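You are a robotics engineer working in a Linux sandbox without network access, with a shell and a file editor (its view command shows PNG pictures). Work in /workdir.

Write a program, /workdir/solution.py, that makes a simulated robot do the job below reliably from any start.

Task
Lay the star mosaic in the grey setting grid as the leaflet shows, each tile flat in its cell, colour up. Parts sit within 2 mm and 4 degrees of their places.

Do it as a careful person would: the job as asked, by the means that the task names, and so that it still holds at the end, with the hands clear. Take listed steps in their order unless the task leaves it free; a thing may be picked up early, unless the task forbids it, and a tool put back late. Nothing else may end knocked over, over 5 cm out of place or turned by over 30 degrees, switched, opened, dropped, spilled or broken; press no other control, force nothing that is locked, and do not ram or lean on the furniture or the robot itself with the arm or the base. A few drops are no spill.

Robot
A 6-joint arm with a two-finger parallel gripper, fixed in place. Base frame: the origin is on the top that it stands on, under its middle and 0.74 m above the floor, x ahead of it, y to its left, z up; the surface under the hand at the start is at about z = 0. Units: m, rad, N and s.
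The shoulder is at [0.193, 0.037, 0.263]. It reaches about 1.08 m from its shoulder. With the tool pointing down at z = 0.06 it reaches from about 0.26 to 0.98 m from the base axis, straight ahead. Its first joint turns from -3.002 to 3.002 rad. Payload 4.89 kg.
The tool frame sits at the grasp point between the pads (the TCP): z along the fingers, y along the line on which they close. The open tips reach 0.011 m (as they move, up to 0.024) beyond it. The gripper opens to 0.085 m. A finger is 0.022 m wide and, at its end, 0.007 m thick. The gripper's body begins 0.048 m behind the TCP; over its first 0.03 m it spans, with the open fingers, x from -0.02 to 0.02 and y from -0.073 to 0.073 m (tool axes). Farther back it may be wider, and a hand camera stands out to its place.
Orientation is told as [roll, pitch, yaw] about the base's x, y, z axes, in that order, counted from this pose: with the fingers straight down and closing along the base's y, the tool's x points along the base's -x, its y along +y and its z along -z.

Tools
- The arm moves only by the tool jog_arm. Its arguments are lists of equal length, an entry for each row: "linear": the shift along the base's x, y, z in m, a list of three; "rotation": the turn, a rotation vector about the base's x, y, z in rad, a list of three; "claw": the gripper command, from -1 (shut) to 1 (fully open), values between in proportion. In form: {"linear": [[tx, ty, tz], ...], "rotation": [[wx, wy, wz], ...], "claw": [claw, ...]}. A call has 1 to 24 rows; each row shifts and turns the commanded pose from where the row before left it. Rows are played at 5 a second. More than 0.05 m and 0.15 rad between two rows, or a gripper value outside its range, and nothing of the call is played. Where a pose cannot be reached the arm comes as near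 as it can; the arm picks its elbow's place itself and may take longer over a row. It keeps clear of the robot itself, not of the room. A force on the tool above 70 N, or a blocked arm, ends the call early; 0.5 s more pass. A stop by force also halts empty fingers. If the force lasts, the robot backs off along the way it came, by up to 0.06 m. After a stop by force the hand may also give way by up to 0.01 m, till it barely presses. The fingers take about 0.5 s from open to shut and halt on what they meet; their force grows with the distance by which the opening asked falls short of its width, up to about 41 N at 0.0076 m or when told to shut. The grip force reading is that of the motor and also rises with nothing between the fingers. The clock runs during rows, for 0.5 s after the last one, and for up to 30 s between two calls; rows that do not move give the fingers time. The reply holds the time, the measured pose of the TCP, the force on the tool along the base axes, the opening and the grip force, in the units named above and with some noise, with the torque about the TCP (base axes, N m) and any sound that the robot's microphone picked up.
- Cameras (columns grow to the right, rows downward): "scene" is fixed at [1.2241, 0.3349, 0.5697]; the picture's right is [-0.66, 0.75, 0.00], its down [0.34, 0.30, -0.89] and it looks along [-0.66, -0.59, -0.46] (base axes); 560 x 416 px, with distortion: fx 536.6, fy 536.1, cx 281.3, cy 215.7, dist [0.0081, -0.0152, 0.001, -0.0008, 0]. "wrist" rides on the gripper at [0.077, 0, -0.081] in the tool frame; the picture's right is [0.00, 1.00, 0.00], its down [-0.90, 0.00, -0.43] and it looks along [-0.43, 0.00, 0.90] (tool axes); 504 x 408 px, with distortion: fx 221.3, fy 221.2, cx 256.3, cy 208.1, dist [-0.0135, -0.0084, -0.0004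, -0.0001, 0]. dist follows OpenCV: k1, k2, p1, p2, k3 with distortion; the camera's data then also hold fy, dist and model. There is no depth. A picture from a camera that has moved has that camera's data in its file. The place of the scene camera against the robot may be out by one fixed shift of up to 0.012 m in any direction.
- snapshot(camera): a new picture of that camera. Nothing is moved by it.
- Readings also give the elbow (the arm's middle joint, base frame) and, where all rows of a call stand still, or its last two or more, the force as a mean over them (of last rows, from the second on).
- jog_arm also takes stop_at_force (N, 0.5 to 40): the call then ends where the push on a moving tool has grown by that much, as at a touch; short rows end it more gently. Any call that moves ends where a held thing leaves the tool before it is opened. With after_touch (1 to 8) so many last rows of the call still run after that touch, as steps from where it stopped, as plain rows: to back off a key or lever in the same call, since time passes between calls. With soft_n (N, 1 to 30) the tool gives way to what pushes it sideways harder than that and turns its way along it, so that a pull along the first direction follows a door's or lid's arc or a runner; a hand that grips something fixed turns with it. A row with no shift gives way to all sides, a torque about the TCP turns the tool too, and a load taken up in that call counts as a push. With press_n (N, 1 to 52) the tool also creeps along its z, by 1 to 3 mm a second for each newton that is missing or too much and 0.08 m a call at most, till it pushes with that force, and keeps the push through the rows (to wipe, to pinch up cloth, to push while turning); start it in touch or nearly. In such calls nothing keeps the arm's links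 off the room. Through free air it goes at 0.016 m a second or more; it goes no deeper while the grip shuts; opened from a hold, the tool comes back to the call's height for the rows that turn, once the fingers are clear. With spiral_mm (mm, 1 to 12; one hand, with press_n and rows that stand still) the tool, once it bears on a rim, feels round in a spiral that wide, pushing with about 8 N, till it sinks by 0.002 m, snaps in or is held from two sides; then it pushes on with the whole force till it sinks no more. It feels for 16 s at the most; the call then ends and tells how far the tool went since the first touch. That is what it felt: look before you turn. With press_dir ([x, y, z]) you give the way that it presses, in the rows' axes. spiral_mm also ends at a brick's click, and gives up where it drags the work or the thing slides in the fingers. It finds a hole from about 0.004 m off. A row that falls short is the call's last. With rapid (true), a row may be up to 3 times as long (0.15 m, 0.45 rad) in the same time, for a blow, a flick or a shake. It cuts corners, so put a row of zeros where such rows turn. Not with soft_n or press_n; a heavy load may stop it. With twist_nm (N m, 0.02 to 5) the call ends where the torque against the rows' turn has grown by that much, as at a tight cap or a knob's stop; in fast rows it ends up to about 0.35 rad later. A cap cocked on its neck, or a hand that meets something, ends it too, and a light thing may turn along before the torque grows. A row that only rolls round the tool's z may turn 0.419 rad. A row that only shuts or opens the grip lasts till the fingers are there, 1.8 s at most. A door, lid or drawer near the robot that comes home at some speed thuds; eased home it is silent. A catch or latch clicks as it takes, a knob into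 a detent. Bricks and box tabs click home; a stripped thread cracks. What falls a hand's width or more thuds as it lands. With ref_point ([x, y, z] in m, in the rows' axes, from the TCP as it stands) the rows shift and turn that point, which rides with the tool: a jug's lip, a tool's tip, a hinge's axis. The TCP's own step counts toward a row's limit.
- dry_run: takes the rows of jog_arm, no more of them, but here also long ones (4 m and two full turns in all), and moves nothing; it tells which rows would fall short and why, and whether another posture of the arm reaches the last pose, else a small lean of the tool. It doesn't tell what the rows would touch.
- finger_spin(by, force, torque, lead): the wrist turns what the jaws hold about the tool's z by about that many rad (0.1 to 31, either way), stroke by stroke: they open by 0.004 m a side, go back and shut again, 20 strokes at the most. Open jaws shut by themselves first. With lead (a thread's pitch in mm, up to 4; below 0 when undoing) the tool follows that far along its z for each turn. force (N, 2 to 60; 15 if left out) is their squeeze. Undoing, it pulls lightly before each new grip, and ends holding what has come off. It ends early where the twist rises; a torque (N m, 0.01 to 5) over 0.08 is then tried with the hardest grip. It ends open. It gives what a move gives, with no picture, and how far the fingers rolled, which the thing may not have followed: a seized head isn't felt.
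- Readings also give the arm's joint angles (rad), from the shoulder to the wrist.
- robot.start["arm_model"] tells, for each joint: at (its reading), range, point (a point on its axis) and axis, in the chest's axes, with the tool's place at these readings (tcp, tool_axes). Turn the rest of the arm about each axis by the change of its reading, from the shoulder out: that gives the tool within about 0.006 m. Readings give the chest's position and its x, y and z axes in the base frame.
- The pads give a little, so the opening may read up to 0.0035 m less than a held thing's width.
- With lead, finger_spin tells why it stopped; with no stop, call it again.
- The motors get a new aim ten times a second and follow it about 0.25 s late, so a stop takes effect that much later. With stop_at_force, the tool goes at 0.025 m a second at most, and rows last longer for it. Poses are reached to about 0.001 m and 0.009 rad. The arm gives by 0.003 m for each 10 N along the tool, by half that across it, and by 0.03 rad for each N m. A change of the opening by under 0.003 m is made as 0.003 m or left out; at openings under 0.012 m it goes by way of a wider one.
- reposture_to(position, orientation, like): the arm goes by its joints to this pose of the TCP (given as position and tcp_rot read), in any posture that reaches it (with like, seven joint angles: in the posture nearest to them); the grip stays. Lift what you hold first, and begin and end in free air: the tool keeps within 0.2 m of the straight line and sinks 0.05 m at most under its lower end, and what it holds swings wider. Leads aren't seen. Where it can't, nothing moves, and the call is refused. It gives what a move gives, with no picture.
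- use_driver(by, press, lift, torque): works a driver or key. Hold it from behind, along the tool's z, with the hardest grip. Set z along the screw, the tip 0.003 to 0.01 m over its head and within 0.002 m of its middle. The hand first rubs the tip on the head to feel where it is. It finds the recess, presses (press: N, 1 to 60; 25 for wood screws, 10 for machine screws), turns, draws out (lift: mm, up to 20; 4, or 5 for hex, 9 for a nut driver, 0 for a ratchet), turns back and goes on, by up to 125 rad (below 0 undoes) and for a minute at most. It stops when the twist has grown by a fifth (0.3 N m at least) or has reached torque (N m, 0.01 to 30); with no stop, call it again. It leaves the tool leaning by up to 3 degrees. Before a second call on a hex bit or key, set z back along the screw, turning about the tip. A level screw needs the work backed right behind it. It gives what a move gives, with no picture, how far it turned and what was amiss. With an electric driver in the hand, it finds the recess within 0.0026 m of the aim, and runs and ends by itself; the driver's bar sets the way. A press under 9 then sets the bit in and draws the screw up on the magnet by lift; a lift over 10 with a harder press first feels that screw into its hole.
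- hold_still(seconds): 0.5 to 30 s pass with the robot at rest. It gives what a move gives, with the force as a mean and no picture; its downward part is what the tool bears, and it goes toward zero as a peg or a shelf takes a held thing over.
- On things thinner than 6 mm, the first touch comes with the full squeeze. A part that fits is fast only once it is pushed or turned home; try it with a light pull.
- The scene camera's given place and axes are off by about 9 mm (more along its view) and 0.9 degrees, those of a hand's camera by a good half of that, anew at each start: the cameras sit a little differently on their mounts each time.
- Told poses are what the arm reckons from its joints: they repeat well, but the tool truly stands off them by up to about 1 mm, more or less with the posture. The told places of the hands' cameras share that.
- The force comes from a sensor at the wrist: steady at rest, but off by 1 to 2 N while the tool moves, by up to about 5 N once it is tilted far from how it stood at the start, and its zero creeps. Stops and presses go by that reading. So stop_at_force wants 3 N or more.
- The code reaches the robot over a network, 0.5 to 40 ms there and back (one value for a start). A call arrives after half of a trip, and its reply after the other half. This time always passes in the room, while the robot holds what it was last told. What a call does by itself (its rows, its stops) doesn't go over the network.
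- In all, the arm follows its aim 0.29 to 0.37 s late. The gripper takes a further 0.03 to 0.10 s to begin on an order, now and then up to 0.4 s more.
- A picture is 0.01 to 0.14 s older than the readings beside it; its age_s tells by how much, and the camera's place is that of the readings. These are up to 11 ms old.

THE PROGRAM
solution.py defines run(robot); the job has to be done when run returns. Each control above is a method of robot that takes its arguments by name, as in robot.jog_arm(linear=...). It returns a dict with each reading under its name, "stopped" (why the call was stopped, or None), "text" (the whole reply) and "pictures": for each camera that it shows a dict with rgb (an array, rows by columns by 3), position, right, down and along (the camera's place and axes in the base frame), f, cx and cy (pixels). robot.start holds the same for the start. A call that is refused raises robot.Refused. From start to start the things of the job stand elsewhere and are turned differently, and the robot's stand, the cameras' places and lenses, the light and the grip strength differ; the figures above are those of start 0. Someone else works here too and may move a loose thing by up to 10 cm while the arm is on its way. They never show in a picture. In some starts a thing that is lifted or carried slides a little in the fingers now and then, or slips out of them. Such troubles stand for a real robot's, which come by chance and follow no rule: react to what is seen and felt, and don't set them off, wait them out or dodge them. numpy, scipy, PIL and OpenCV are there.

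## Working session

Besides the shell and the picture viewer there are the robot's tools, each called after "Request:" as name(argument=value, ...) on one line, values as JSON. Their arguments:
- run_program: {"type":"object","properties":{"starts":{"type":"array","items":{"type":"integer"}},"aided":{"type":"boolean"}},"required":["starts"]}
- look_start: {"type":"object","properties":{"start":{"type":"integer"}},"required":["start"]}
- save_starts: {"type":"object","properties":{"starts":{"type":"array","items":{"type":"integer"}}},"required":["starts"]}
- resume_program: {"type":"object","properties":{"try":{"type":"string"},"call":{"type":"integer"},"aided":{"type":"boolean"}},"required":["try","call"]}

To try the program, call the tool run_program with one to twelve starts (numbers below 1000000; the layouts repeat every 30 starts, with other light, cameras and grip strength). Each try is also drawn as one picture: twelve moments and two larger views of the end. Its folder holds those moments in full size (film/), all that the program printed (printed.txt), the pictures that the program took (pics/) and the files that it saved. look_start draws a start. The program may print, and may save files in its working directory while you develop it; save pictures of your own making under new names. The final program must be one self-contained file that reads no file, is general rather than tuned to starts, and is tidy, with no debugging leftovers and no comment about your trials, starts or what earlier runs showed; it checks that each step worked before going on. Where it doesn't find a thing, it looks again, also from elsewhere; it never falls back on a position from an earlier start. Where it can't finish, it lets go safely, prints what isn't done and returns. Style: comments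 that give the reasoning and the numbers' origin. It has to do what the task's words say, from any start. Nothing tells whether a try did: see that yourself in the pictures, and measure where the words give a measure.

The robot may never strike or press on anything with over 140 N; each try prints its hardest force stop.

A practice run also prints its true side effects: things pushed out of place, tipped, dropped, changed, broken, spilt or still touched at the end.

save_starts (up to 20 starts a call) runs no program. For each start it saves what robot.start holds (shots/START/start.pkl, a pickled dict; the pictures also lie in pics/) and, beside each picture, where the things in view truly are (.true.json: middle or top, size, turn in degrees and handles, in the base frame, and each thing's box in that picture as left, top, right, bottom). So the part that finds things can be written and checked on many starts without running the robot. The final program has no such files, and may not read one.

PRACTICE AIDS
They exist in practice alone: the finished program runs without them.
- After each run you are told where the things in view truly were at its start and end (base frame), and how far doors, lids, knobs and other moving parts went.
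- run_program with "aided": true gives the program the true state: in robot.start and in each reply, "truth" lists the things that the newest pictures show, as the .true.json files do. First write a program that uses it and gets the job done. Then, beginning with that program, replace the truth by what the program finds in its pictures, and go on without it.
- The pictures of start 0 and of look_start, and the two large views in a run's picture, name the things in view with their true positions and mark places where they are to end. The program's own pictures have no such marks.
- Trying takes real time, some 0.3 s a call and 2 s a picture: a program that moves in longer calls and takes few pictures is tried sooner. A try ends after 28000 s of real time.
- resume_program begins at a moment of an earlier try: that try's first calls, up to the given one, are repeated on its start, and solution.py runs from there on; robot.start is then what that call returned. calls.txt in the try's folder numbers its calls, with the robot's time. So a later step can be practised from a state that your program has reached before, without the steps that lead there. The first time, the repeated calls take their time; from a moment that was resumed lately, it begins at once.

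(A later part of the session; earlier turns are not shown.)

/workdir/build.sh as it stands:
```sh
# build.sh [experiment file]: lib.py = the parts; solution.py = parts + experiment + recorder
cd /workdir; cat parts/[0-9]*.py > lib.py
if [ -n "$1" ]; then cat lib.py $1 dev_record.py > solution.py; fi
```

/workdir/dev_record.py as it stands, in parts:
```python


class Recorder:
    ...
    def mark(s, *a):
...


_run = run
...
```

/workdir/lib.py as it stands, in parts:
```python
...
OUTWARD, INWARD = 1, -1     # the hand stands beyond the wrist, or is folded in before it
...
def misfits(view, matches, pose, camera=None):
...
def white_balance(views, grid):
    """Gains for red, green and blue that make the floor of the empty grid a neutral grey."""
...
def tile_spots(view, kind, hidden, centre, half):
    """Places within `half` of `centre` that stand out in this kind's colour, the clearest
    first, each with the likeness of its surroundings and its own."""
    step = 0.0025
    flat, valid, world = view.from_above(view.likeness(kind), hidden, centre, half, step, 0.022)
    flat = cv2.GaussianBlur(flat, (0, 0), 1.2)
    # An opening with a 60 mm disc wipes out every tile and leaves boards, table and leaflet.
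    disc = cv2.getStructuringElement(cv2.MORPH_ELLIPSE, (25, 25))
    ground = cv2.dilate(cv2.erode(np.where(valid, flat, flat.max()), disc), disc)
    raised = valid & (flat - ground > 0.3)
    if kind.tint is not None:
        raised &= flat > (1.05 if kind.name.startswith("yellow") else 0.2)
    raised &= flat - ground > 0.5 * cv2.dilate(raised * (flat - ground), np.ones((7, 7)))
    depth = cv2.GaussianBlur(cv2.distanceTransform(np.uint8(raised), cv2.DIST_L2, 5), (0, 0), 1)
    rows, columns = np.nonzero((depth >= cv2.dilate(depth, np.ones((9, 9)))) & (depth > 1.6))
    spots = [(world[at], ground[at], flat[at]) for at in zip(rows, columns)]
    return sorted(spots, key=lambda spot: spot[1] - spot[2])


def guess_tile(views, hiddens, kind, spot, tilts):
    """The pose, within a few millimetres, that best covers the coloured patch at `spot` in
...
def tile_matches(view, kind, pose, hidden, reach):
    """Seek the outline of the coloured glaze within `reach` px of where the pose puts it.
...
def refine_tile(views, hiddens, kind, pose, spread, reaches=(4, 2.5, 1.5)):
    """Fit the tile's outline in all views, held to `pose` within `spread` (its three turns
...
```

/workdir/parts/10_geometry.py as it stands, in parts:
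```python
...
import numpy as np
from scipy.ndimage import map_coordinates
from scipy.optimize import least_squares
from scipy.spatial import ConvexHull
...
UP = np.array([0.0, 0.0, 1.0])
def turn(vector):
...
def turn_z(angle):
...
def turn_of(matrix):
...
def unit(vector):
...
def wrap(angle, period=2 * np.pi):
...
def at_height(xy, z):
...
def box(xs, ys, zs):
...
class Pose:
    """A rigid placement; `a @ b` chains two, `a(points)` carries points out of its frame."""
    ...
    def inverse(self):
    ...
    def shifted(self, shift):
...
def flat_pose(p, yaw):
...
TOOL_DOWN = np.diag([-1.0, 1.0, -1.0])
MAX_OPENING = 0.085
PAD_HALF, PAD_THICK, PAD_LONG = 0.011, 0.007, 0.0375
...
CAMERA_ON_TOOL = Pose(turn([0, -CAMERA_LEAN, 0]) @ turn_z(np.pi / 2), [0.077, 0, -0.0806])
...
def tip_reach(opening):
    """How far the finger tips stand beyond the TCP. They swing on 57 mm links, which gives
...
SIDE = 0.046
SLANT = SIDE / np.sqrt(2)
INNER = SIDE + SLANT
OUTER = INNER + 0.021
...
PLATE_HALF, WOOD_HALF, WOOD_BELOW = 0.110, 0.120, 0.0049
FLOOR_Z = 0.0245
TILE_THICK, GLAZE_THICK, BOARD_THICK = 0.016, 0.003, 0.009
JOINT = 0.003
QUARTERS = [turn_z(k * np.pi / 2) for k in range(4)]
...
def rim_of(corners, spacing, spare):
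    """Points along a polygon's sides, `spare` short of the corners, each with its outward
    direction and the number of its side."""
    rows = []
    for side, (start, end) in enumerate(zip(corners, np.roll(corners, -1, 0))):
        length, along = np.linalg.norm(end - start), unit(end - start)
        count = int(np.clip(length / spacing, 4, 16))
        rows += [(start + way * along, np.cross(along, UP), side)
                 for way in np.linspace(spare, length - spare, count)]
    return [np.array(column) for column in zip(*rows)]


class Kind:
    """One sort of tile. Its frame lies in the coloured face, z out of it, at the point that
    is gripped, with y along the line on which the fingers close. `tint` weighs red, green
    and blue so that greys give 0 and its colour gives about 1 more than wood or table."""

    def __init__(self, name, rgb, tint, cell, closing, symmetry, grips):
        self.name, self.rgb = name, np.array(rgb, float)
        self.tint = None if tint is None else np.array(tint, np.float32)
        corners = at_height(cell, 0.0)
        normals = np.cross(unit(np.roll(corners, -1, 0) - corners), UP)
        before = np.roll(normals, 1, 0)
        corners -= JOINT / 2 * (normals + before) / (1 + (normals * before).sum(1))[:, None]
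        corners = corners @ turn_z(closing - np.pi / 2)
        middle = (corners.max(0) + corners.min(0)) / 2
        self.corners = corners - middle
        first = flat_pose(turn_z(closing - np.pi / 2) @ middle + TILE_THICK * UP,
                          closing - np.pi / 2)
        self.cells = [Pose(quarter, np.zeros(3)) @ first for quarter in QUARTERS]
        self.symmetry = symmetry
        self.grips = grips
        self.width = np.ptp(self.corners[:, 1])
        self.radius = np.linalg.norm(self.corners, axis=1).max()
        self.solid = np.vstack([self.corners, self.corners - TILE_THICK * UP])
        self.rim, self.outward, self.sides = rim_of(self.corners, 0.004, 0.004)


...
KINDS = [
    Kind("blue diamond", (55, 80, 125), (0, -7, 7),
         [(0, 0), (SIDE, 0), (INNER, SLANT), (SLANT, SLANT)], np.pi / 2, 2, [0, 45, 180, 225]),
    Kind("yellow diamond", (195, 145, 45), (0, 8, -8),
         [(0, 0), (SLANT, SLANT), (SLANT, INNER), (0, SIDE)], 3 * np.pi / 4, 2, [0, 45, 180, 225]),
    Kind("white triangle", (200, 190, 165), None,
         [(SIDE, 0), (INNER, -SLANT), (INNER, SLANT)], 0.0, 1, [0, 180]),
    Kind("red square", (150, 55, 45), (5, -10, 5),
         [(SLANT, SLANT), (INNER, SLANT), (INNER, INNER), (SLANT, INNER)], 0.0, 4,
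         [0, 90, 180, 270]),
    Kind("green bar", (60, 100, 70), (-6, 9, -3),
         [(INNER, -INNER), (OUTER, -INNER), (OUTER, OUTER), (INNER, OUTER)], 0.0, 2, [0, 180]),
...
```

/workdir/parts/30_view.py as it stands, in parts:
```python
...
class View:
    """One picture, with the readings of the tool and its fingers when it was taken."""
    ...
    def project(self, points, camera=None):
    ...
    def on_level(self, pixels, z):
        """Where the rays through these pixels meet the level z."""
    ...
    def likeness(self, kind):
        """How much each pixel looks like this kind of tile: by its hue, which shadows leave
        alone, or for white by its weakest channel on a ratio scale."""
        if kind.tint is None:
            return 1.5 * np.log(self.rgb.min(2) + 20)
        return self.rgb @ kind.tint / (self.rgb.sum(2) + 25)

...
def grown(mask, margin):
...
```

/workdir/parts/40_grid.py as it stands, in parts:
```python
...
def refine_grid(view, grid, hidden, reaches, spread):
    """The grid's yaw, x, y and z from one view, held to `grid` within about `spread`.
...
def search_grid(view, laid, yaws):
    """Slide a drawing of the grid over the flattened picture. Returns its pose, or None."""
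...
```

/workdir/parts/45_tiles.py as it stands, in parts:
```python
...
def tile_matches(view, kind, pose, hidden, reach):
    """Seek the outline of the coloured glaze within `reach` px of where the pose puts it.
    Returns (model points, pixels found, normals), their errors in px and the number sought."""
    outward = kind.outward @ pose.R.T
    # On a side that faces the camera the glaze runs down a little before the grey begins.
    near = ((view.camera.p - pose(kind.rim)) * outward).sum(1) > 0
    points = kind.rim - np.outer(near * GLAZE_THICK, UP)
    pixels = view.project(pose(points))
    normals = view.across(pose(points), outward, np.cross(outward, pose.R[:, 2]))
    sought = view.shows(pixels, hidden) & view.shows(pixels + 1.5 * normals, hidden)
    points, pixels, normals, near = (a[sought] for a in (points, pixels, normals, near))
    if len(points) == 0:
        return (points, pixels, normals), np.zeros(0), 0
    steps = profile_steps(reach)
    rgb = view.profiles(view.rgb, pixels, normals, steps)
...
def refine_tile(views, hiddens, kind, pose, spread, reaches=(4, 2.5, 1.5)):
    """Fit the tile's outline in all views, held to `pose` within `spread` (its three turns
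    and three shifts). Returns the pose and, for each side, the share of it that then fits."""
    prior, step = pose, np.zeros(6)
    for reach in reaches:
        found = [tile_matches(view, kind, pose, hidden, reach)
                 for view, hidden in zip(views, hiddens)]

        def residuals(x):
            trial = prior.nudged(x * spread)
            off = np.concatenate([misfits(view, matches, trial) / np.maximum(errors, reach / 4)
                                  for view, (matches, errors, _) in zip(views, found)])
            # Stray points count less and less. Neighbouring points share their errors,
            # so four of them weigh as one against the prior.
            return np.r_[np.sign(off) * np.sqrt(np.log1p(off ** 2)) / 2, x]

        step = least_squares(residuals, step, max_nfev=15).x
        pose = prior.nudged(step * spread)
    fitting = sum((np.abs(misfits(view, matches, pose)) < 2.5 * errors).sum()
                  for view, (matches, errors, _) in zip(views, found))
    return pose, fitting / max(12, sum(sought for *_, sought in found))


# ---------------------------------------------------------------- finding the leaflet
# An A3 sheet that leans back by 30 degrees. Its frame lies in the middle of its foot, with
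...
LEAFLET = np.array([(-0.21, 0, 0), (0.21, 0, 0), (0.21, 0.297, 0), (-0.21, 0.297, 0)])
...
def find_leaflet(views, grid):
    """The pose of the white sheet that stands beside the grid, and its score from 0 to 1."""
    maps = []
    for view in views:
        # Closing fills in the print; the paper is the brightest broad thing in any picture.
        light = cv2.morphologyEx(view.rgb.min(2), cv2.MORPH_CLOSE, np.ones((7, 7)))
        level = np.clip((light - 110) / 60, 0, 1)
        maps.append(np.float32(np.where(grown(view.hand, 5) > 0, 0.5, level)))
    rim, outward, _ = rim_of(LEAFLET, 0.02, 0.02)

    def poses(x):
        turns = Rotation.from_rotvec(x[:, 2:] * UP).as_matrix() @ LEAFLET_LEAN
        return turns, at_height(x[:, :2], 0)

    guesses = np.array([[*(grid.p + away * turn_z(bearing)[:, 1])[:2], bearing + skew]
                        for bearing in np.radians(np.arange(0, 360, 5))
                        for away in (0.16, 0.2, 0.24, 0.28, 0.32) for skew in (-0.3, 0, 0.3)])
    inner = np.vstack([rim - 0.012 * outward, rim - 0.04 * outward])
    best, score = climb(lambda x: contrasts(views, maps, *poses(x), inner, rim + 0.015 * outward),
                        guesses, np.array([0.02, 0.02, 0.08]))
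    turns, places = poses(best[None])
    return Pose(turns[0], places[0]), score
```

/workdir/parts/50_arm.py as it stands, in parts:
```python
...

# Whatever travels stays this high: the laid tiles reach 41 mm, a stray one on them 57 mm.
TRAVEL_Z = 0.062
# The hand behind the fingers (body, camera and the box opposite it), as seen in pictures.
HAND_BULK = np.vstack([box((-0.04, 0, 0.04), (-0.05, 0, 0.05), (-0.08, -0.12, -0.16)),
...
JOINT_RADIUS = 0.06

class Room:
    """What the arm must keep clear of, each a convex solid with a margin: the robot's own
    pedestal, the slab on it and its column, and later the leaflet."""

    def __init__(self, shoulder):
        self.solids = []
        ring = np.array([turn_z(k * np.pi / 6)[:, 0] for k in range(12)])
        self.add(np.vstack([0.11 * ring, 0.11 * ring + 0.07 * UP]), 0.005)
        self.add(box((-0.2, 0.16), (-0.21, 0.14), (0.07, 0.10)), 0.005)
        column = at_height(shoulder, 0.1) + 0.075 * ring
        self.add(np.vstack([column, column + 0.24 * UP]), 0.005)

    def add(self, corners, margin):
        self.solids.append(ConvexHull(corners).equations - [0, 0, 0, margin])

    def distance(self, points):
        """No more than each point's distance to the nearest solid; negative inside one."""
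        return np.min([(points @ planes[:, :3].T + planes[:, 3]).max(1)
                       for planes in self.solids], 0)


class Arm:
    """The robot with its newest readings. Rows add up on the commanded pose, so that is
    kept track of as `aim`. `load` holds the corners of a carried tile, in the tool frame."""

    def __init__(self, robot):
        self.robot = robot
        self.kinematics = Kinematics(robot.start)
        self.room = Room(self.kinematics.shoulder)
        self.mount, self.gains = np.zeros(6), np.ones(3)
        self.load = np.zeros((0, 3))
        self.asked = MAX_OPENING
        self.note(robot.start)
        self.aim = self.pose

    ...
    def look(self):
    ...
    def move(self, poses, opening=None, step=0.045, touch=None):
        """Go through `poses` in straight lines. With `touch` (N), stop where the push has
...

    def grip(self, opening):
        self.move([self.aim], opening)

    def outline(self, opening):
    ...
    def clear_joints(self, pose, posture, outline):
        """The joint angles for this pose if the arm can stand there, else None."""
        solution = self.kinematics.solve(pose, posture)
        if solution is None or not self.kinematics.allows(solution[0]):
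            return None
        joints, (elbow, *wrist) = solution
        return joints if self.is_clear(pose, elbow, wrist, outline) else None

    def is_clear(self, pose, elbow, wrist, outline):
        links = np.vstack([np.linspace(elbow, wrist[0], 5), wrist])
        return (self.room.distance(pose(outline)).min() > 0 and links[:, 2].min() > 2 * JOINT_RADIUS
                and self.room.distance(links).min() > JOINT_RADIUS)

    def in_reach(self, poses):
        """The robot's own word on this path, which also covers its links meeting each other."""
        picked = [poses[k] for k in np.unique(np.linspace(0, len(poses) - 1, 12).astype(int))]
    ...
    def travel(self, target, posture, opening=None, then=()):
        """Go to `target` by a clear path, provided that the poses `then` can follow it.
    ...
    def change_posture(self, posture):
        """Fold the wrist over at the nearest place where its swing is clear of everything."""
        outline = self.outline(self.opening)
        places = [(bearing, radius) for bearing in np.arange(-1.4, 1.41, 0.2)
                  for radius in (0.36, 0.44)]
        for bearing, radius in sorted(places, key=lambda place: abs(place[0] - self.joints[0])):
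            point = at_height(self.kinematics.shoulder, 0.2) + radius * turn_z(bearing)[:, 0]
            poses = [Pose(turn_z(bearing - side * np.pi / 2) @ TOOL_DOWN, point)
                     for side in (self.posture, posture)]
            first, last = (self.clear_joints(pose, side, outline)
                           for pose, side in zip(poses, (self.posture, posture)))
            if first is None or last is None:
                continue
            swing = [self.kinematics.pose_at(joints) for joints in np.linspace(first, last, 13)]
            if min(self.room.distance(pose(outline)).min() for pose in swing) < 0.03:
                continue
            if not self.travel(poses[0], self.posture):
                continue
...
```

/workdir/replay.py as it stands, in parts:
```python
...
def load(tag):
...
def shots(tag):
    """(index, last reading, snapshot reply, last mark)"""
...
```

View /workdir/v/a.png

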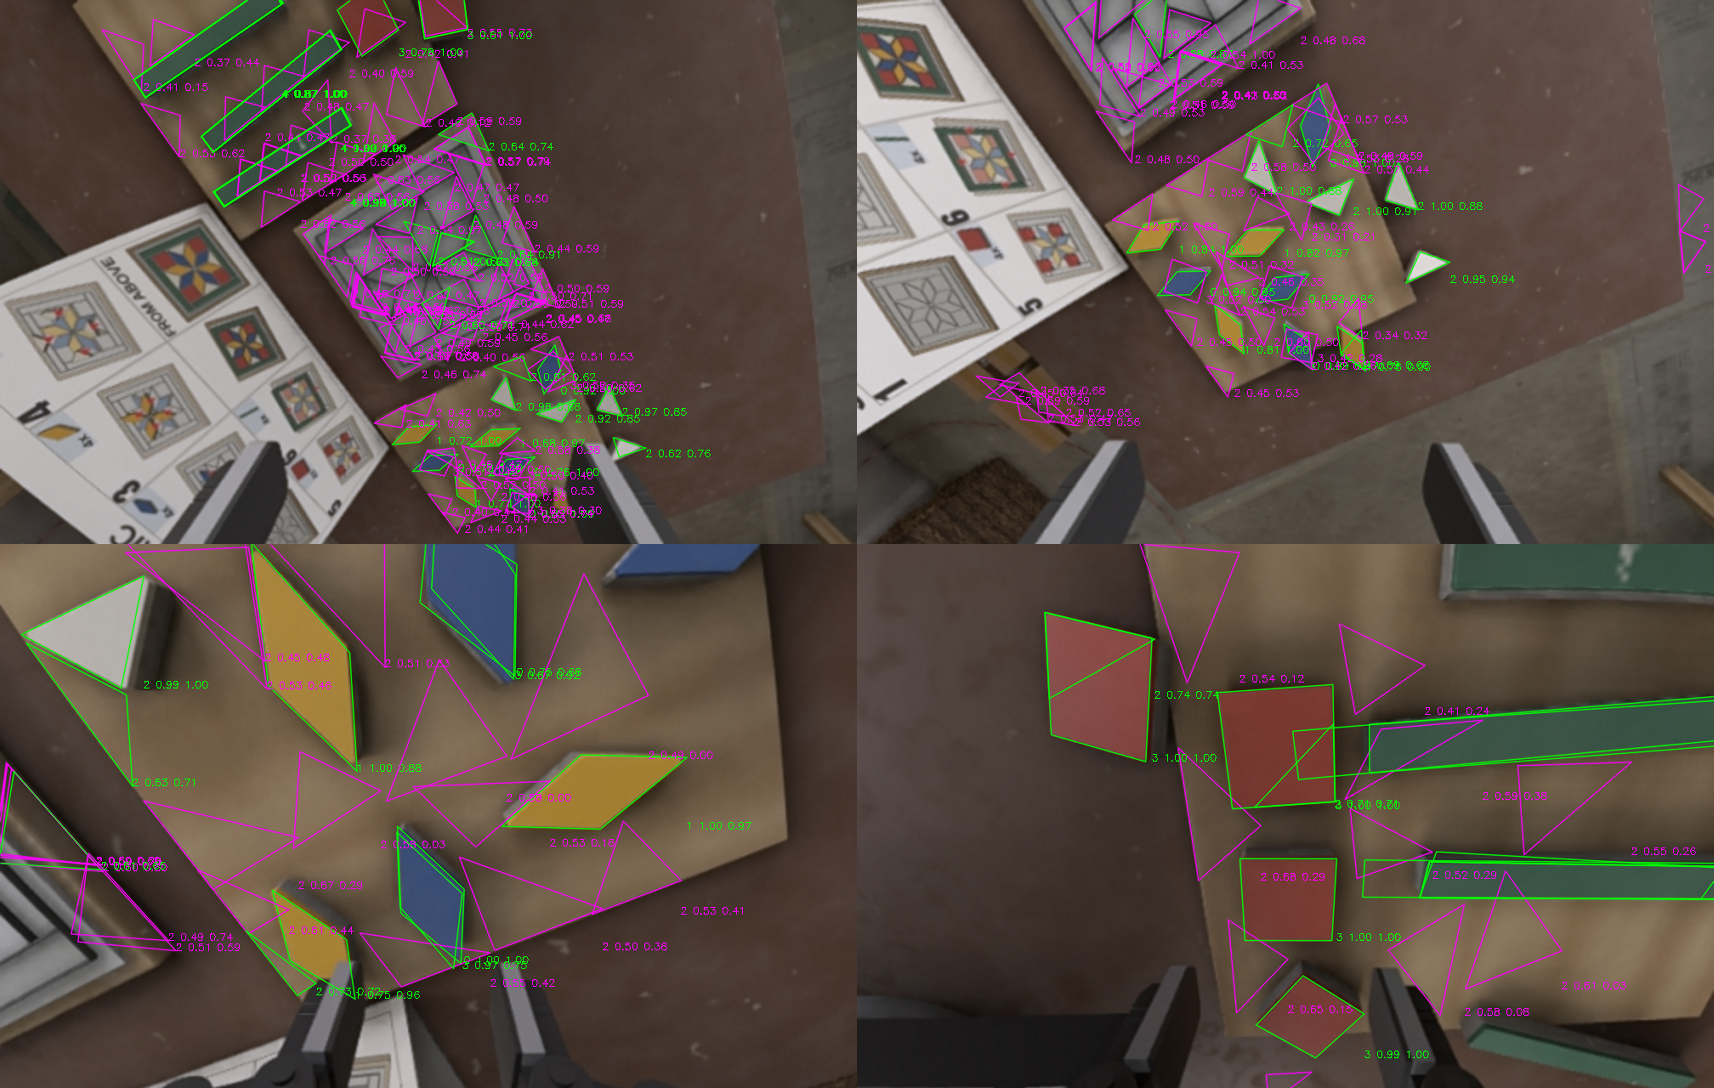

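```bash
cd /workdir && python3 - <<'E'
p='parts/10_geometry.py'; s=open(p).read()
s=s.replace('''    and blue so that greys give 0 and its colour gives about 1 more than wood or table."""

    def __init__(self, name, rgb, tint, cell, closing, symmetry, grips):
        self.name, self.rgb = name, np.array(rgb, float)''','''    and blue so that greys give 0 and its colour gives about 1 more than wood or table;
    under the likeness `least`, a patch cannot be of this kind."""

    def __init__(self, name, rgb, tint, least, cell, closing, symmetry, grips):
        self.name, self.rgb, self.least = name, np.array(rgb, float), least''')
s=s.replace("(0, -7, 7),","(0, -7, 7), 0.25,").replace("(0, 8, -8),","(0, 8, -8), 1.0,").replace("165), None,","165), None, 0.0,").replace("(5, -10, 5),","(6, -8, 2), 0.55,").replace("(-6, 9, -3),","(-6, 9, -3), 0.25,")
open(p,'w').write(s)
p='parts/30_view.py'; s=open(p).read()
s=s.replace('''        alone, or for white by its weakest channel on a ratio scale."""
        if kind.tint is None:
            return 1.5 * np.log(self.rgb.min(2) + 20)
''','''        alone, or for white by its weakest channel, less any colour, on a ratio scale."""
        if kind.tint is None:
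            grey = np.maximum(self.rgb.min(2) - 0.5 * np.ptp(self.rgb, axis=2), 0)
            return 1.2 * np.log((grey + 30) / 125)
''')
open(p,'w').write(s)
p='parts/45_tiles.py'; s=open(p).read()
s=s.replace('''    raised = valid & (flat - ground > 0.3)
    if kind.tint is not None:
        raised &= flat > (1.05 if kind.name.startswith("yellow") else 0.2)
''','''    raised = valid & (flat - ground > 0.3) & (flat > kind.least)
''')
open(p,'w').write(s)
E
sh build.sh; cat > t_edge.py <<'E'
from truth import *
from replay import *
import lib,collections
log=load('010'); m=[r for n,kw,r in log if n=='mark' and r[0]=='calibrated'][0]; mount=m[1]; grid=Pose(m[2],m[3])
S=shots('010')
gains=white_balance([View(sn['pictures']['wrist'],rd,mount) for i,rd,sn,mk in S if mk[0]=='cal'],grid)
D=collections.defaultdict(list)
for i,rd,sn,mk in [s for s in S if s[3][0]=='pre']+[s for s in shots('012') if s[3][0]=='pre']:
    V=View(sn['pictures']['wrist'],rd,mount,gains); hid=grown(V.hand,2); out=[]
    for k,kind in enumerate(KINDS):
        for spot in tile_spots(V,kind,hid,V.on_level([V.centre],.02)[0],.12):
            P,sc=guess_tile([V],[hid],kind,spot,[])
            if sc<.85: continue
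            z=.025 if P.p[2]>.0205 else .016
            ray=V.camera.p-P.p; P=P.shifted(ray/ray[2]*(z-P.p[2]))
            Q,sh=refine_tile([V],[hid],kind,P,np.array([1e-4,1e-4,.1,.004,.004,1e-5]))
            F,sh2=refine_tile([V],[hid],kind,Q,np.array([.3,.3,.1,.004,.004,.01]))
            out.append('%d:%.2f t%.1f z%.1f'%(k,sh,np.degrees(F.tilt),(F.p[2]-z)*1000))
            if sh<.85: continue
            M,er,_=tile_matches(V,kind,Q,hid,1.5); r=-misfits(V,M,Q)
            up=((V.project(Q(M[0]+.001*UP))-V.project(Q(M[0])))*M[2]).sum(1)
            D[k]+=list(zip(er,r,up))
    print(out)
for k,d in D.items():
    d=np.array(d); far=d[:,0]<.4; A=np.c_[np.ones((~far).sum()),d[~far,2]]
    print(k,'far %.2f+-%.2f'%(d[far,1].mean(),d[far,1].std()),'near %.2f+-%.2f'%(d[~far,1].mean(),d[~far,1].std()),np.round(np.linalg.lstsq(A,d[~far,1],rcond=None)[0],2),len(d))
E
python3 t_edge.py
```

```text
['0:1.00 t0.7 z1.5', '2:0.71 t1.8 z9.7', '2:1.00 t0.7 z0.1', '2:0.59 t4.6 z-4.0']
['0:1.00 t1.7 z2.0', '1:0.82 t8.1 z6.7', '1:0.68 t1.6 z11.9']
['1:0.97 t2.0 z0.2', '1:0.97 t1.4 z-0.2']
['0:0.68 t1.0 z9.1', '0:0.97 t0.4 z-0.2', '1:1.00 t2.0 z1.8', '1:1.00 t1.0 z1.0', '1:0.45 t1.3 z9.6', '2:1.00 t0.8 z-1.6', '2:0.82 t5.2 z-1.6']
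['3:1.00 t2.4 z0.3', '3:1.00 t0.6 z0.8', '3:1.00 t0.3 z-0.3', '3:0.57 t11.5 z4.4']
['0:0.72 t2.2 z9.9', '0:1.00 t1.6 z1.7', '0:1.00 t0.4 z0.1', '1:1.00 t1.6 z1.7', '1:1.00 t0.7 z0.5', '1:0.97 t1.2 z1.9', '2:0.97 t0.2 z-0.9', '2:1.00 t0.4 z-1.6']
['3:1.00 t0.6 z0.7', '3:1.00 t0.4 z0.3', '3:1.00 t0.1 z0.2', '3:0.68 t10.5 z4.0', '4:1.00 t2.5 z-0.0', '4:1.00 t2.4 z-0.1', '4:1.00 t2.5 z-0.0', '4:1.00 t2.5 z-0.0', '4:1.00 t2.5 z-0.1', '4:0.90 t7.1 z1.3', '4:1.00 t2.5 z-0.0']
['0:1.00 t0.8 z-0.6', '0:1.00 t1.2 z1.7', '1:0.95 t3.1 z4.6', '1:0.72 t3.8 z13.8', '2:1.00 t1.5 z-3.1', '2:0.71 t2.9 z5.6']
0 far 0.07+-0.15 near 0.08+-0.25 [0.16 0.23] 279
2 far -0.11+-0.12 near -0.23+-0.26 [0.23 1.96] 169
1 far 0.12+-0.28 near 0.27+-0.35 [0.47 0.42] 317
3 far 0.05+-0.14 near -0.01+-0.08 [0.02 0.05] 240
4 far -0.04+-0.19 near -0.05+-0.27 [0.26 0.75] 258
```

```bash
cd /workdir && python3 - <<'E'
p='parts/10_geometry.py'; s=open(p).read()
s=s.replace("TILE_THICK, GLAZE_THICK, BOARD_THICK = 0.016, 0.003, 0.009","TILE_THICK, BOARD_THICK = 0.016, 0.009")
i=s.index('class Kind:')
s=s[:i]+'''class Grip:
    """A way to hold a tile by its sides: a frame in the tile's face, midway between the pads
    and with y along the line on which they close, and the tile's width along that line."""

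    def __init__(self, corners, degrees):
        axes = turn_z(np.radians(degrees))
        x, y, _ = (corners @ axes).T
        spans = [x[np.abs(y - end) < 1e-6] for end in (y.min(), y.max())]
        along = (max(map(min, spans)) + min(map(max, spans))) / 2
        self.frame = Pose(axes, axes @ [along, (y.min() + y.max()) / 2, 0])
        self.width = np.ptp(y)


class Kind:
    """One sort of tile. Its frame lies in the middle of the coloured face, z out of it, y
    across it. `tint` weighs red, green and blue so that greys give 0 and its colour about 1
    more than wood or table; under the likeness `least` a patch cannot be of this kind.
    `spare` grips only serve to fetch a tile, since they hold it less firmly."""

    def __init__(self, name, rgb, tint, least, cell, across, symmetry, grips, spare=()):
        self.name, self.rgb, self.least = name, np.array(rgb, float), least
        self.tint = None if tint is None else np.array(tint, np.float32)
        corners = at_height(cell, 0.0)
        normals = np.cross(unit(np.roll(corners, -1, 0) - corners), UP)
        before = np.roll(normals, 1, 0)
        corners -= JOINT / 2 * (normals + before) / (1 + (normals * before).sum(1))[:, None]
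        axes = turn_z(np.radians(across - 90))
        corners = corners @ axes
        middle = (corners.max(0) + corners.min(0)) / 2
        self.corners = corners - middle
        self.solid = np.vstack([self.corners, self.corners - TILE_THICK * UP])
        self.radius = np.linalg.norm(self.corners, axis=1).max()
        self.rim, self.outward = rim_of(self.corners, 0.004, 0.004)
        # Each cell is given as the pose of a tile seated in it.
        first = Pose(axes, axes @ middle + TILE_THICK * UP)
        self.cells = [Pose(quarter, np.zeros(3)) @ first for quarter in QUARTERS]
        self.alike = [flat_pose(np.zeros(3), 2 * np.pi * k / symmetry) for k in range(symmetry)]
        self.grips = [Grip(self.corners, degrees) for degrees in grips]
        self.spare = [Grip(self.corners, degrees) for degrees in spare]

    def apart(self, pose, other):
        """How far a corner has to go at most between two poses of such a tile."""
        return min(np.linalg.norm((pose @ same)(self.corners) - other(self.corners), axis=1).max()
                   for same in self.alike)


# The leaflet's steps 2 to 6, each with its cell in the first quarter (corners anticlockwise).
# In its view from above, blue lies anticlockwise of each axis and yellow clockwise of it.
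KINDS = [
    Kind("blue diamond", rgb=(55, 80, 125), tint=(0, -7, 7), least=0.25,
         cell=[(0, 0), (SIDE, 0), (INNER, SLANT), (SLANT, SLANT)],
         across=90, symmetry=2, grips=(0, 45, 180, 225)),
    Kind("yellow diamond", rgb=(195, 145, 45), tint=(0, 8, -8), least=1.0,
         cell=[(0, 0), (SLANT, SLANT), (SLANT, INNER), (0, SIDE)],
         across=135, symmetry=2, grips=(0, 45, 180, 225)),
    Kind("white triangle", rgb=(200, 190, 165), tint=None, least=0.0,
         cell=[(SIDE, 0), (INNER, -SLANT), (INNER, SLANT)],
         across=0, symmetry=1, grips=(0, 180), spare=(45, 135, 225, 315)),
    Kind("red square", rgb=(150, 55, 45), tint=(6, -8, 2), least=0.55,
         cell=[(SLANT, SLANT), (INNER, SLANT), (INNER, INNER), (SLANT, INNER)],
         across=0, symmetry=4, grips=(0, 90, 180, 270)),
    Kind("green bar", rgb=(60, 100, 70), tint=(-6, 9, -3), least=0.25,
         cell=[(INNER, -INNER), (OUTER, -INNER), (OUTER, OUTER), (INNER, OUTER)],
         across=0, symmetry=2, grips=(0, 180)),
]
'''
s=s.replace('''    """Points along a polygon's sides, `spare` short of the corners, each with its outward
    direction and the number of its side."""
    rows = []
    for side, (start, end) in enumerate(zip(corners, np.roll(corners, -1, 0))):''','''    """Points along a polygon's sides, `spare` short of the corners, and the way out at each."""
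    rows = []
    for start, end in zip(corners, np.roll(corners, -1, 0)):''').replace("np.cross(along, UP), side)","np.cross(along, UP))")
s=s.replace("from scipy.ndimage import map_coordinates\n","")
open(p,'w').write(s)

p='parts/45_tiles.py'; s=open(p).read()
s=s.replace("rim, outward, _ = rim_of(LEAFLET","rim, outward = rim_of(LEAFLET")
s=s.replace('''    # On a side that faces the camera the glaze runs down a little before the grey begins.
''','''    # On a side that faces the camera the glaze runs down by 2.7 mm before the grey begins.
    # White tiles have no hue to tell the two apart; their edge shows 1 mm under the face.
''').replace("np.outer(near * GLAZE_THICK, UP)","np.outer(near * (0.001 if kind.tint is None else 0.0027), UP)")
s=s.replace('''Returns the pose and, for each side, the share of it that then fits."""''','''Returns the pose and how well the outline then fits, from 0 to 1."""''')
s=s.replace('''    fitting = sum((np.abs(misfits(view, matches, pose)) < 2.5 * errors).sum()
''','''    fitting = sum((1 / (1 + (misfits(view, matches, pose) / (2 * errors)) ** 2)).sum()
''')
s=s.replace('''# ---------------------------------------------------------------- finding the leaflet''','''# Spreads for refine_tile: a tile that lies flat at an unsure height, and one that may lean.
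LYING = np.array([1e-3, 1e-3, 0.1, 0.004, 0.004, 0.008])
LEANING = np.array([0.3, 0.3, 0.15, 0.006, 0.006, 0.008])


def measure_tile(views, hiddens, kind, spot):
    """The pose of the tile at `spot`, however it lies, or None if no such tile is there."""
    best, best_fit = None, 0.62
    for tilts in ((), (0.25, 0.5, 0.75), (1.2, np.pi / 2)):
        pose, score = guess_tile(views, hiddens, kind, spot, tilts)
        if score < 0.5:
            continue
        for _ in range(2):
            pose, fit = refine_tile(views, hiddens, kind, pose, LEANING)
        if fit > best_fit and -0.007 < pose(kind.solid)[:, 2].min() < 0.05:
            # A steeper pose has to do clearly better than a flatter one.
            best, best_fit = pose, fit + 0.03
        if best_fit > 0.9:
            break
    return best


# ---------------------------------------------------------------- finding the leaflet''')
open(p,'w').write(s)

p='parts/50_arm.py'; s=open(p).read()
i=s.index('class Room:'); j=s.index('class Arm:')
s=s[:i]+'''def fence(corners, margin):
    """The planes that bound a convex solid, moved outward by `margin`."""
    return ConvexHull(corners).equations - [0, 0, 0, margin]


def clearance(points, fences):
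    """No more than the points' least distance from these solids; negative inside one."""
    return min((points @ planes[:, :3].T + planes[:, 3]).max(1).min() for planes in fences)


def robot_fences(shoulder):
    """The robot's pedestal, the slab on it and its column, as measured in pictures."""
    ring = np.array([turn_z(k * np.pi / 6)[:, 0] for k in range(12)])
    column = at_height(shoulder, 0.1) + 0.075 * ring
    return [fence(corners, 0.005) for corners in (
        np.vstack([0.11 * ring, 0.11 * ring + 0.07 * UP]),
        box((-0.2, 0.16), (-0.21, 0.14), (0.07, 0.10)),
        np.vstack([column, column + 0.24 * UP]))]


'''+s[j:]
s=s.replace("self.room = Room(self.kinematics.shoulder)","self.fences = robot_fences(self.kinematics.shoulder)")
s=s.replace('''        return joints if self.is_clear(pose, elbow, wrist, outline) else None

    def is_clear(self, pose, elbow, wrist, outline):
        links = np.vstack([np.linspace(elbow, wrist[0], 5), wrist])
        return (self.room.distance(pose(outline)).min() > 0 and links[:, 2].min() > 2 * JOINT_RADIUS
                and self.room.distance(links).min() > JOINT_RADIUS)
''','''        links = np.vstack([np.linspace(elbow, wrist[0], 5), wrist])
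        if (clearance(pose(outline), self.fences) > 0 and clearance(links, self.fences) > JOINT_RADIUS
                and links[:, 2].min() > TRAVEL_Z + JOINT_RADIUS):
            return joints
        return None
''')
s=s.replace("if min(self.room.distance(pose(outline)).min() for pose in swing) < 0.03:","if min(clearance(pose(outline), self.fences) for pose in swing) < 0.03:")
s=s.replace('''    def grip(self, opening):''','''    def land(self, target, radius):
        """Go to `target` and take up the joints' dead band, of about 1 mm, by the readings,
        till nothing within `radius` of the tool's axis is over 0.2 mm out sideways."""
        self.move([target], step=0.02)
        for _ in range(4):
            shift, twist = target.p - self.pose.p, turn_of(target.R @ self.pose.R.T)
            if max(np.linalg.norm(shift[:2]), radius * abs(twist[2])) < 0.0002:
                break
            self.move([Pose(turn_z(twist[2]) @ self.aim.R, self.aim.p + shift * [1, 1, 0])])

    def grip(self, opening):''')
open(p,'w').write(s)
E
cat > parts/60_grasps.py <<'E'


# ---------------------------------------------------------------- grasps
# The pads first hold 2.5 mm behind the finger tips. A pinch 4 mm deep is safely more, and
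# still brings a tile down to the ribs when the tips rest on its neighbours.
PINCH = 0.004
PROBE_OPENING = 0.008       # the two tips side by side fit on the narrowest tile
FLAT = np.radians(4.5)      # a tile on a board's edge leans by 10 degrees or more


class Tile:
    """A loose tile, as last seen."""

    def __init__(self, kind, pose):
        self.kind, self.pose = kind, pose
        self.failures = 0

    @property
    def flat(self):
        return self.pose.R[2, 2] > np.cos(FLAT)

    @property
    def solid(self):
        return self.pose(self.kind.solid)


class Grasp:
    """The tool's pose on a tile, given in the tile's frame. `held` is the tile's pose in the
    tool's frame once the pads have pulled it flush; only an `upright` grasp can set it."""

    def __init__(self, tool, flush, width, cost, upright=False):
        self.tool, self.held, self.width = tool, flush.inverse(), width
        self.cost, self.upright = cost, upright
        self.opening = width + 0.011


def tool_at(axes, tips, width):
    """The tool's pose that has its finger tips' middle at the point `tips`."""
    return Pose(axes, tips - axes[:, 2] * tip_reach(width))


def upright_grasps(kind):
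    tools = [tool_at(grip.frame.R @ TOOL_DOWN, grip.frame.p - PINCH * UP, grip.width)
             for grip in kind.grips]
    return [Grasp(tool, tool, grip.width, 0.0, True) for tool, grip in zip(tools, kind.grips)]


def tip_points(width, opening):
    """Points on the two finger tips, open and closed, in the tool frame."""
    return np.vstack([box((-PAD_HALF, 0, PAD_HALF),
                          np.outer((1, -1), (gap / 2, gap / 2 + PAD_THICK)).ravel(),
                          (tip_reach(gap),)) for gap in (width, opening)])


def fetching_grasps(tile):
    """Deep grasps with a leaning tool, for a tile that is tilted, on its side, or where the
    upright tool cannot go. Each has two marks on the tile that the tips must get past."""
    kind, ways = tile.kind, []
    if tile.pose.tilt < 1.0:
        for grip in kind.grips + kind.spare:
            marks = grip.frame(box((0,), (-grip.width / 2, grip.width / 2), (-0.005,)))
            for lean in np.radians(np.arange(-48, 49, 8)):
                flush = grip.frame.R @ turn([0, lean, 0]) @ TOOL_DOWN
                ways += [(flush, roll, marks, grip.width,
                          abs(lean) + 5 * abs(roll) + (grip in kind.spare))
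                         for roll in (0, -0.1, 0.1, -0.2, 0.2)]
    else:
        marks = kind.solid.mean(0)[None]
        ways = [(turn_z(heading) @ turn([side * np.pi / 2, 0, 0]), 0, marks, TILE_THICK, 0.0)
                for heading in np.radians(np.arange(0, 360, 10)) for side in (1, -1)]
    grasps = []
    for flush, roll, marks, width, cost in ways:
        axes = flush @ turn([roll, 0, 0])
        middle = marks.mean(0)
        least = ((marks - middle) @ axes[:, 2]).max()
        for extra in (0.004, 0.002, 0.0):
            tips = middle + (least + extra) * axes[:, 2]
            tool = tool_at(axes, tips, width)
            points = tool(tip_points(width, width + 0.011))
            world = tile.pose @ tool
            # What the tile rests on lies under its lowest corner and behind its back.
            if (tile.pose(points)[:, 2].min() > tile.solid[:, 2].min() + 0.002
                    and (len(marks) == 1 or points[:, 2].min() > 0.002 - TILE_THICK)
                    and world.R[2, 2] < -0.55):
                grasps.append(Grasp(tool, tool_at(flush, tips, width), width,
                                    1 + cost + world.tilt - 100 * extra))
                break
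    return grasps


def resting_turns(held):
    """Turns of the tool, about no vertical axis, that lay the tile `held` down face up. The
    tool leans by 55 degrees at most; a tile that then still leans falls flat, since each
    one tips over from 42 degrees on."""
    face = held.R[:, 2]
    axis = np.cross(face, -UP)
    lean = np.arctan2(np.linalg.norm(axis), -face[2])
    return TOOL_DOWN @ turn(unit(axis) * min(lean, np.radians(55)))
E
cat > parts/70_scene.py <<'E'


# ---------------------------------------------------------------- looking round
def sight_pose(point, distance, yaw, lean=0.0, roll=0.0):
    """The tool's pose that shows `point` in the middle of what the fingers leave free of the
    picture, 0.2 rad from the tool's axis."""
    axes = turn_z(yaw) @ turn([roll, 0, 0]) @ turn([0, lean, 0]) @ TOOL_DOWN
    sight = distance * np.array([-np.sin(0.2), 0, np.cos(0.2)])
    return Pose(axes, point - axes @ (sight + CAMERA_ON_TOOL.p))


class Scene:
    """What is known of the table, and the looks that find it out."""

    def __init__(self, arm):
        self.arm = arm
        self.grid = self.leaflet = None
        self.laid = []          # (kind, number of the cell)
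        self.tiles = []
        self.surveys = []
        self.screens = []       # solids that hide the table and bear pictures of tiles

    def cell(self, kind, index):
        return self.grid @ kind.cells[index]

    def free_cells(self, kind):
        return [index for index in range(4) if (kind, index) not in self.laid]

    def laid_solids(self, only=None):
        return [self.cell(kind, index)(kind.solid) for kind, index in self.laid
                if only in (None, kind)]

    def hidden(self, view, kind):
        """The pixels in which no loose tile of this kind is to be sought."""
        return grown(view.hand, 2) | view.outline(self.screens + self.laid_solids(kind), 1)

    def look_at(self, point, distance, yaws=None, leans=((0, 0), (-0.3, 0), (0.3, 0))):
        """A view of `point` from the first pose that can be reached, or None. A lookout
        over 0.4 m away keeps the whole hand above the leaflet's top."""
        arm = self.arm
        if yaws is None:
            now = np.arctan2(-arm.aim.R[1, 0], -arm.aim.R[0, 0])
            yaws = now + np.radians([0, 45, -45, 90, -90, 135, -135, 180])
        opening = None if len(arm.load) else MAX_OPENING
        for lean, roll in leans:
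            for yaw in yaws:
                if arm.travel(sight_pose(point, distance, yaw, lean, roll), OUTWARD, opening):
                    return arm.look()
        return None

    def lookouts(self):
        """Points that cover all that the arm can reach, those nearest the grid first."""
        middle = np.array([0.45, -0.15, 0]) if self.grid is None else self.grid.p
        points = [at_height(self.arm.kinematics.shoulder, 0) + radius * turn_z(bearing)[:, 0]
                  for radius, step in ((0.38, 0.8), (0.78, 0.45))
                  for bearing in step * np.arange(-4, 5) if abs(bearing) < 1.9]
        return [at_height(middle, 0)] + sorted(points, key=lambda p: np.linalg.norm(p - middle))

    def find_grid(self):
        """Seek the grid from the lookouts, at first or after it has been moved."""
        for point in self.lookouts():
            view = self.look_at(point, 0.52, leans=((0, 0),))
            grid = view and search_grid(view, self.laid, np.radians(np.arange(0, 90, 3)))
            if grid is None:
                continue
            if self.grid is not None:
                # Keep the cells' numbers: of the four quarter turns take the nearest.
                twist = turn_of(grid.R @ self.grid.R.T)[2]
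                grid = Pose(turn_z(wrap(twist, np.pi / 2)) @ self.grid.R,
                            at_height(grid.p, self.grid.p[2]))
            if self.refit_grid(view, grid, [], (5, 3, 2), 0.01):
                return view
        raise Stuck("the grid is not to be seen")

    def refit_grid(self, view, grid, solids, reaches, spread):
        """Measure the grid anew in this view, near `grid`. Returns whether it was there."""
        laid = [(grid @ kind.cells[index])(kind.solid) for kind, index in self.laid]
        hidden = view.hand | view.outline(laid + solids + self.screens)
        grid, share, count = refine_grid(view, grid, hidden, reaches, spread)
        if share < 0.5 or count < 25:
            return False
        self.grid = grid
        return True

    def find_leaflet(self, views):
        for point in self.lookouts()[1:5]:
            self.leaflet, score = find_leaflet(views, self.grid)
            if score > 0.4:
                break
            views += filter(None, [self.look_at(point, 0.52, leans=((0, 0),))])
        # The sheet is found to 2 cm. Its stand fills the space behind it.
        sheet = self.leaflet(LEAFLET * 1.07)
        behind = at_height(sheet, 0) - 0.06 * unit(at_height(self.leaflet.R[:, 2], 0))
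        self.screens = [np.vstack([sheet, behind])]
        self.arm.fences.append(fence(self.screens[0], 0.018))

    def calibrate(self):
        """Find the camera's mount from views of the empty grid all round, some leaning."""
        arm, views = self.arm, []
        leans = [(0, 0), (0.3, 0), (0, 0.3), (-0.3, 0), (0, -0.3)]
        bearing = np.arctan2(*(self.grid.p - arm.kinematics.shoulder)[1::-1])
        yaws = bearing + np.linspace(-2.9, 2.3, 7)
        for number, yaw in enumerate(yaws if arm.joints[5] > 0 else yaws[::-1]):
            views += filter(None, [self.look_at(self.grid.p, 0.23, [yaw],
                                                np.roll(leans, -number, 0))])
        if len(views) < 3:
            raise Stuck("the grid cannot be seen from enough sides")
        arm.mount, self.grid, share = calibrate(views, self.grid, arm.mount)
        if share < 0.6:
            raise Stuck("the views of the grid do not agree")
        arm.gains = arm.gains * white_balance(views, self.grid)

    def note_tiles(self, view, kinds, centre, half):
        """Enter the tiles that this view shows, in place of what was known there."""
        for kind in kinds:
            hidden, found = self.hidden(view, kind), []
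            for spot in tile_spots(view, kind, hidden, centre, half):
                if (self.is_empty_cell(kind, spot[0]) or np.linalg.norm(spot[0][:2]) > 1.2
                        or any(tile.covers(spot[0]) for tile in found)):
                    continue
                pose, score = guess_tile([view], [hidden], kind, spot, ())
                pose, fit = refine_tile([view], [hidden], kind, pose, LYING, (2, 1.5))
                if score > 0.4:
                    found.append(Tile(kind, pose, score * fit))
            for tile in found:
                known = [other for other in self.tiles if other.kind is kind
                         and (other.covers(tile.pose.p) or tile.covers(other.pose.p))]
                if all(tile.trust > other.trust for other in known):
                    tile.failures = max([other.failures for other in known], default=0)
                    self.tiles = [other for other in self.tiles if other not in known] + [tile]

    def is_empty_cell(self, kind, point):
        """The grid's light floor looks like white tiles; these are sought there only up close."""
        return kind.tint is None and np.abs(self.grid.inverse()(point)[:2]).max() < WOOD_HALF

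    def survey(self):
        """Look over the boards, which lie on either side of the grid, along the leaflet."""
        for side in (1, -1):
            point = at_height(self.grid.p + side * 0.3 * self.leaflet.R[:, 0], 0)
            view = self.look_at(point, 0.45)
            if view:
                self.surveys.append(view)
                self.note_tiles(view, KINDS, point, 0.42)
E
python3 - <<'E'
p='/workdir/parts/60_grasps.py'; s=open(p).read()
s=s.replace('''    """A loose tile, as last seen."""

    def __init__(self, kind, pose):
        self.kind, self.pose = kind, pose
        self.failures = 0
''','''    """A loose tile as last seen; `trust`, from 0 to 1, tells how clearly."""

    def __init__(self, kind, pose, trust):
        self.kind, self.pose, self.trust = kind, pose, trust
        self.failures = 0

    def covers(self, point):
        """Whether the point lies over the tile's face or within 5 mm of it."""
        local = self.pose.inverse()(point)
        return ((local - self.kind.rim) * self.kind.outward).sum(1).max() < 0.005 > abs(local[2]) - 0.02
''')
open(p,'w').write(s)
p='/workdir/parts/50_arm.py'; s=open(p).read()
s=s.replace('''

# Whatever travels''','''

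class Stuck(Exception):
    """The job cannot be carried on."""


# Whatever travels''')
open(p,'w').write(s)
E
cat > exp3.py <<'E'


def run(robot):
    arm = Arm(robot); scene = Scene(arm)
    start = robot.start
    views = [View(start["pictures"]["scene"], start), View(start["pictures"]["wrist"], start, arm.mount)]
    arm.move([Pose(arm.pose.R, at_height(arm.pose.p, 0.38))])
    robot.mark("grid"); views.append(scene.find_grid())
    robot.mark("leaflet"); scene.find_leaflet(views)
    print("grid", np.round(scene.grid.p, 3), "leaflet", np.round(scene.leaflet.p, 3), "%.2f" % find_leaflet(views, scene.grid)[1], len(views))
    robot.mark("cal"); scene.calibrate()
    print("mount", np.round(arm.mount, 4), np.round(scene.grid.p, 4), np.round(turn_of(scene.grid.R), 4))
    robot.mark("survey"); scene.survey()
    print([[round(t.trust, 2) for t in scene.tiles if t.kind is k] for k in KINDS])
E
sed -i 's/round(t.trust, 2)/round(float(t.trust), 2)/' exp3.py; sh build.sh exp3.py; python3 -c "import solution"
```

```text
(no output)
```

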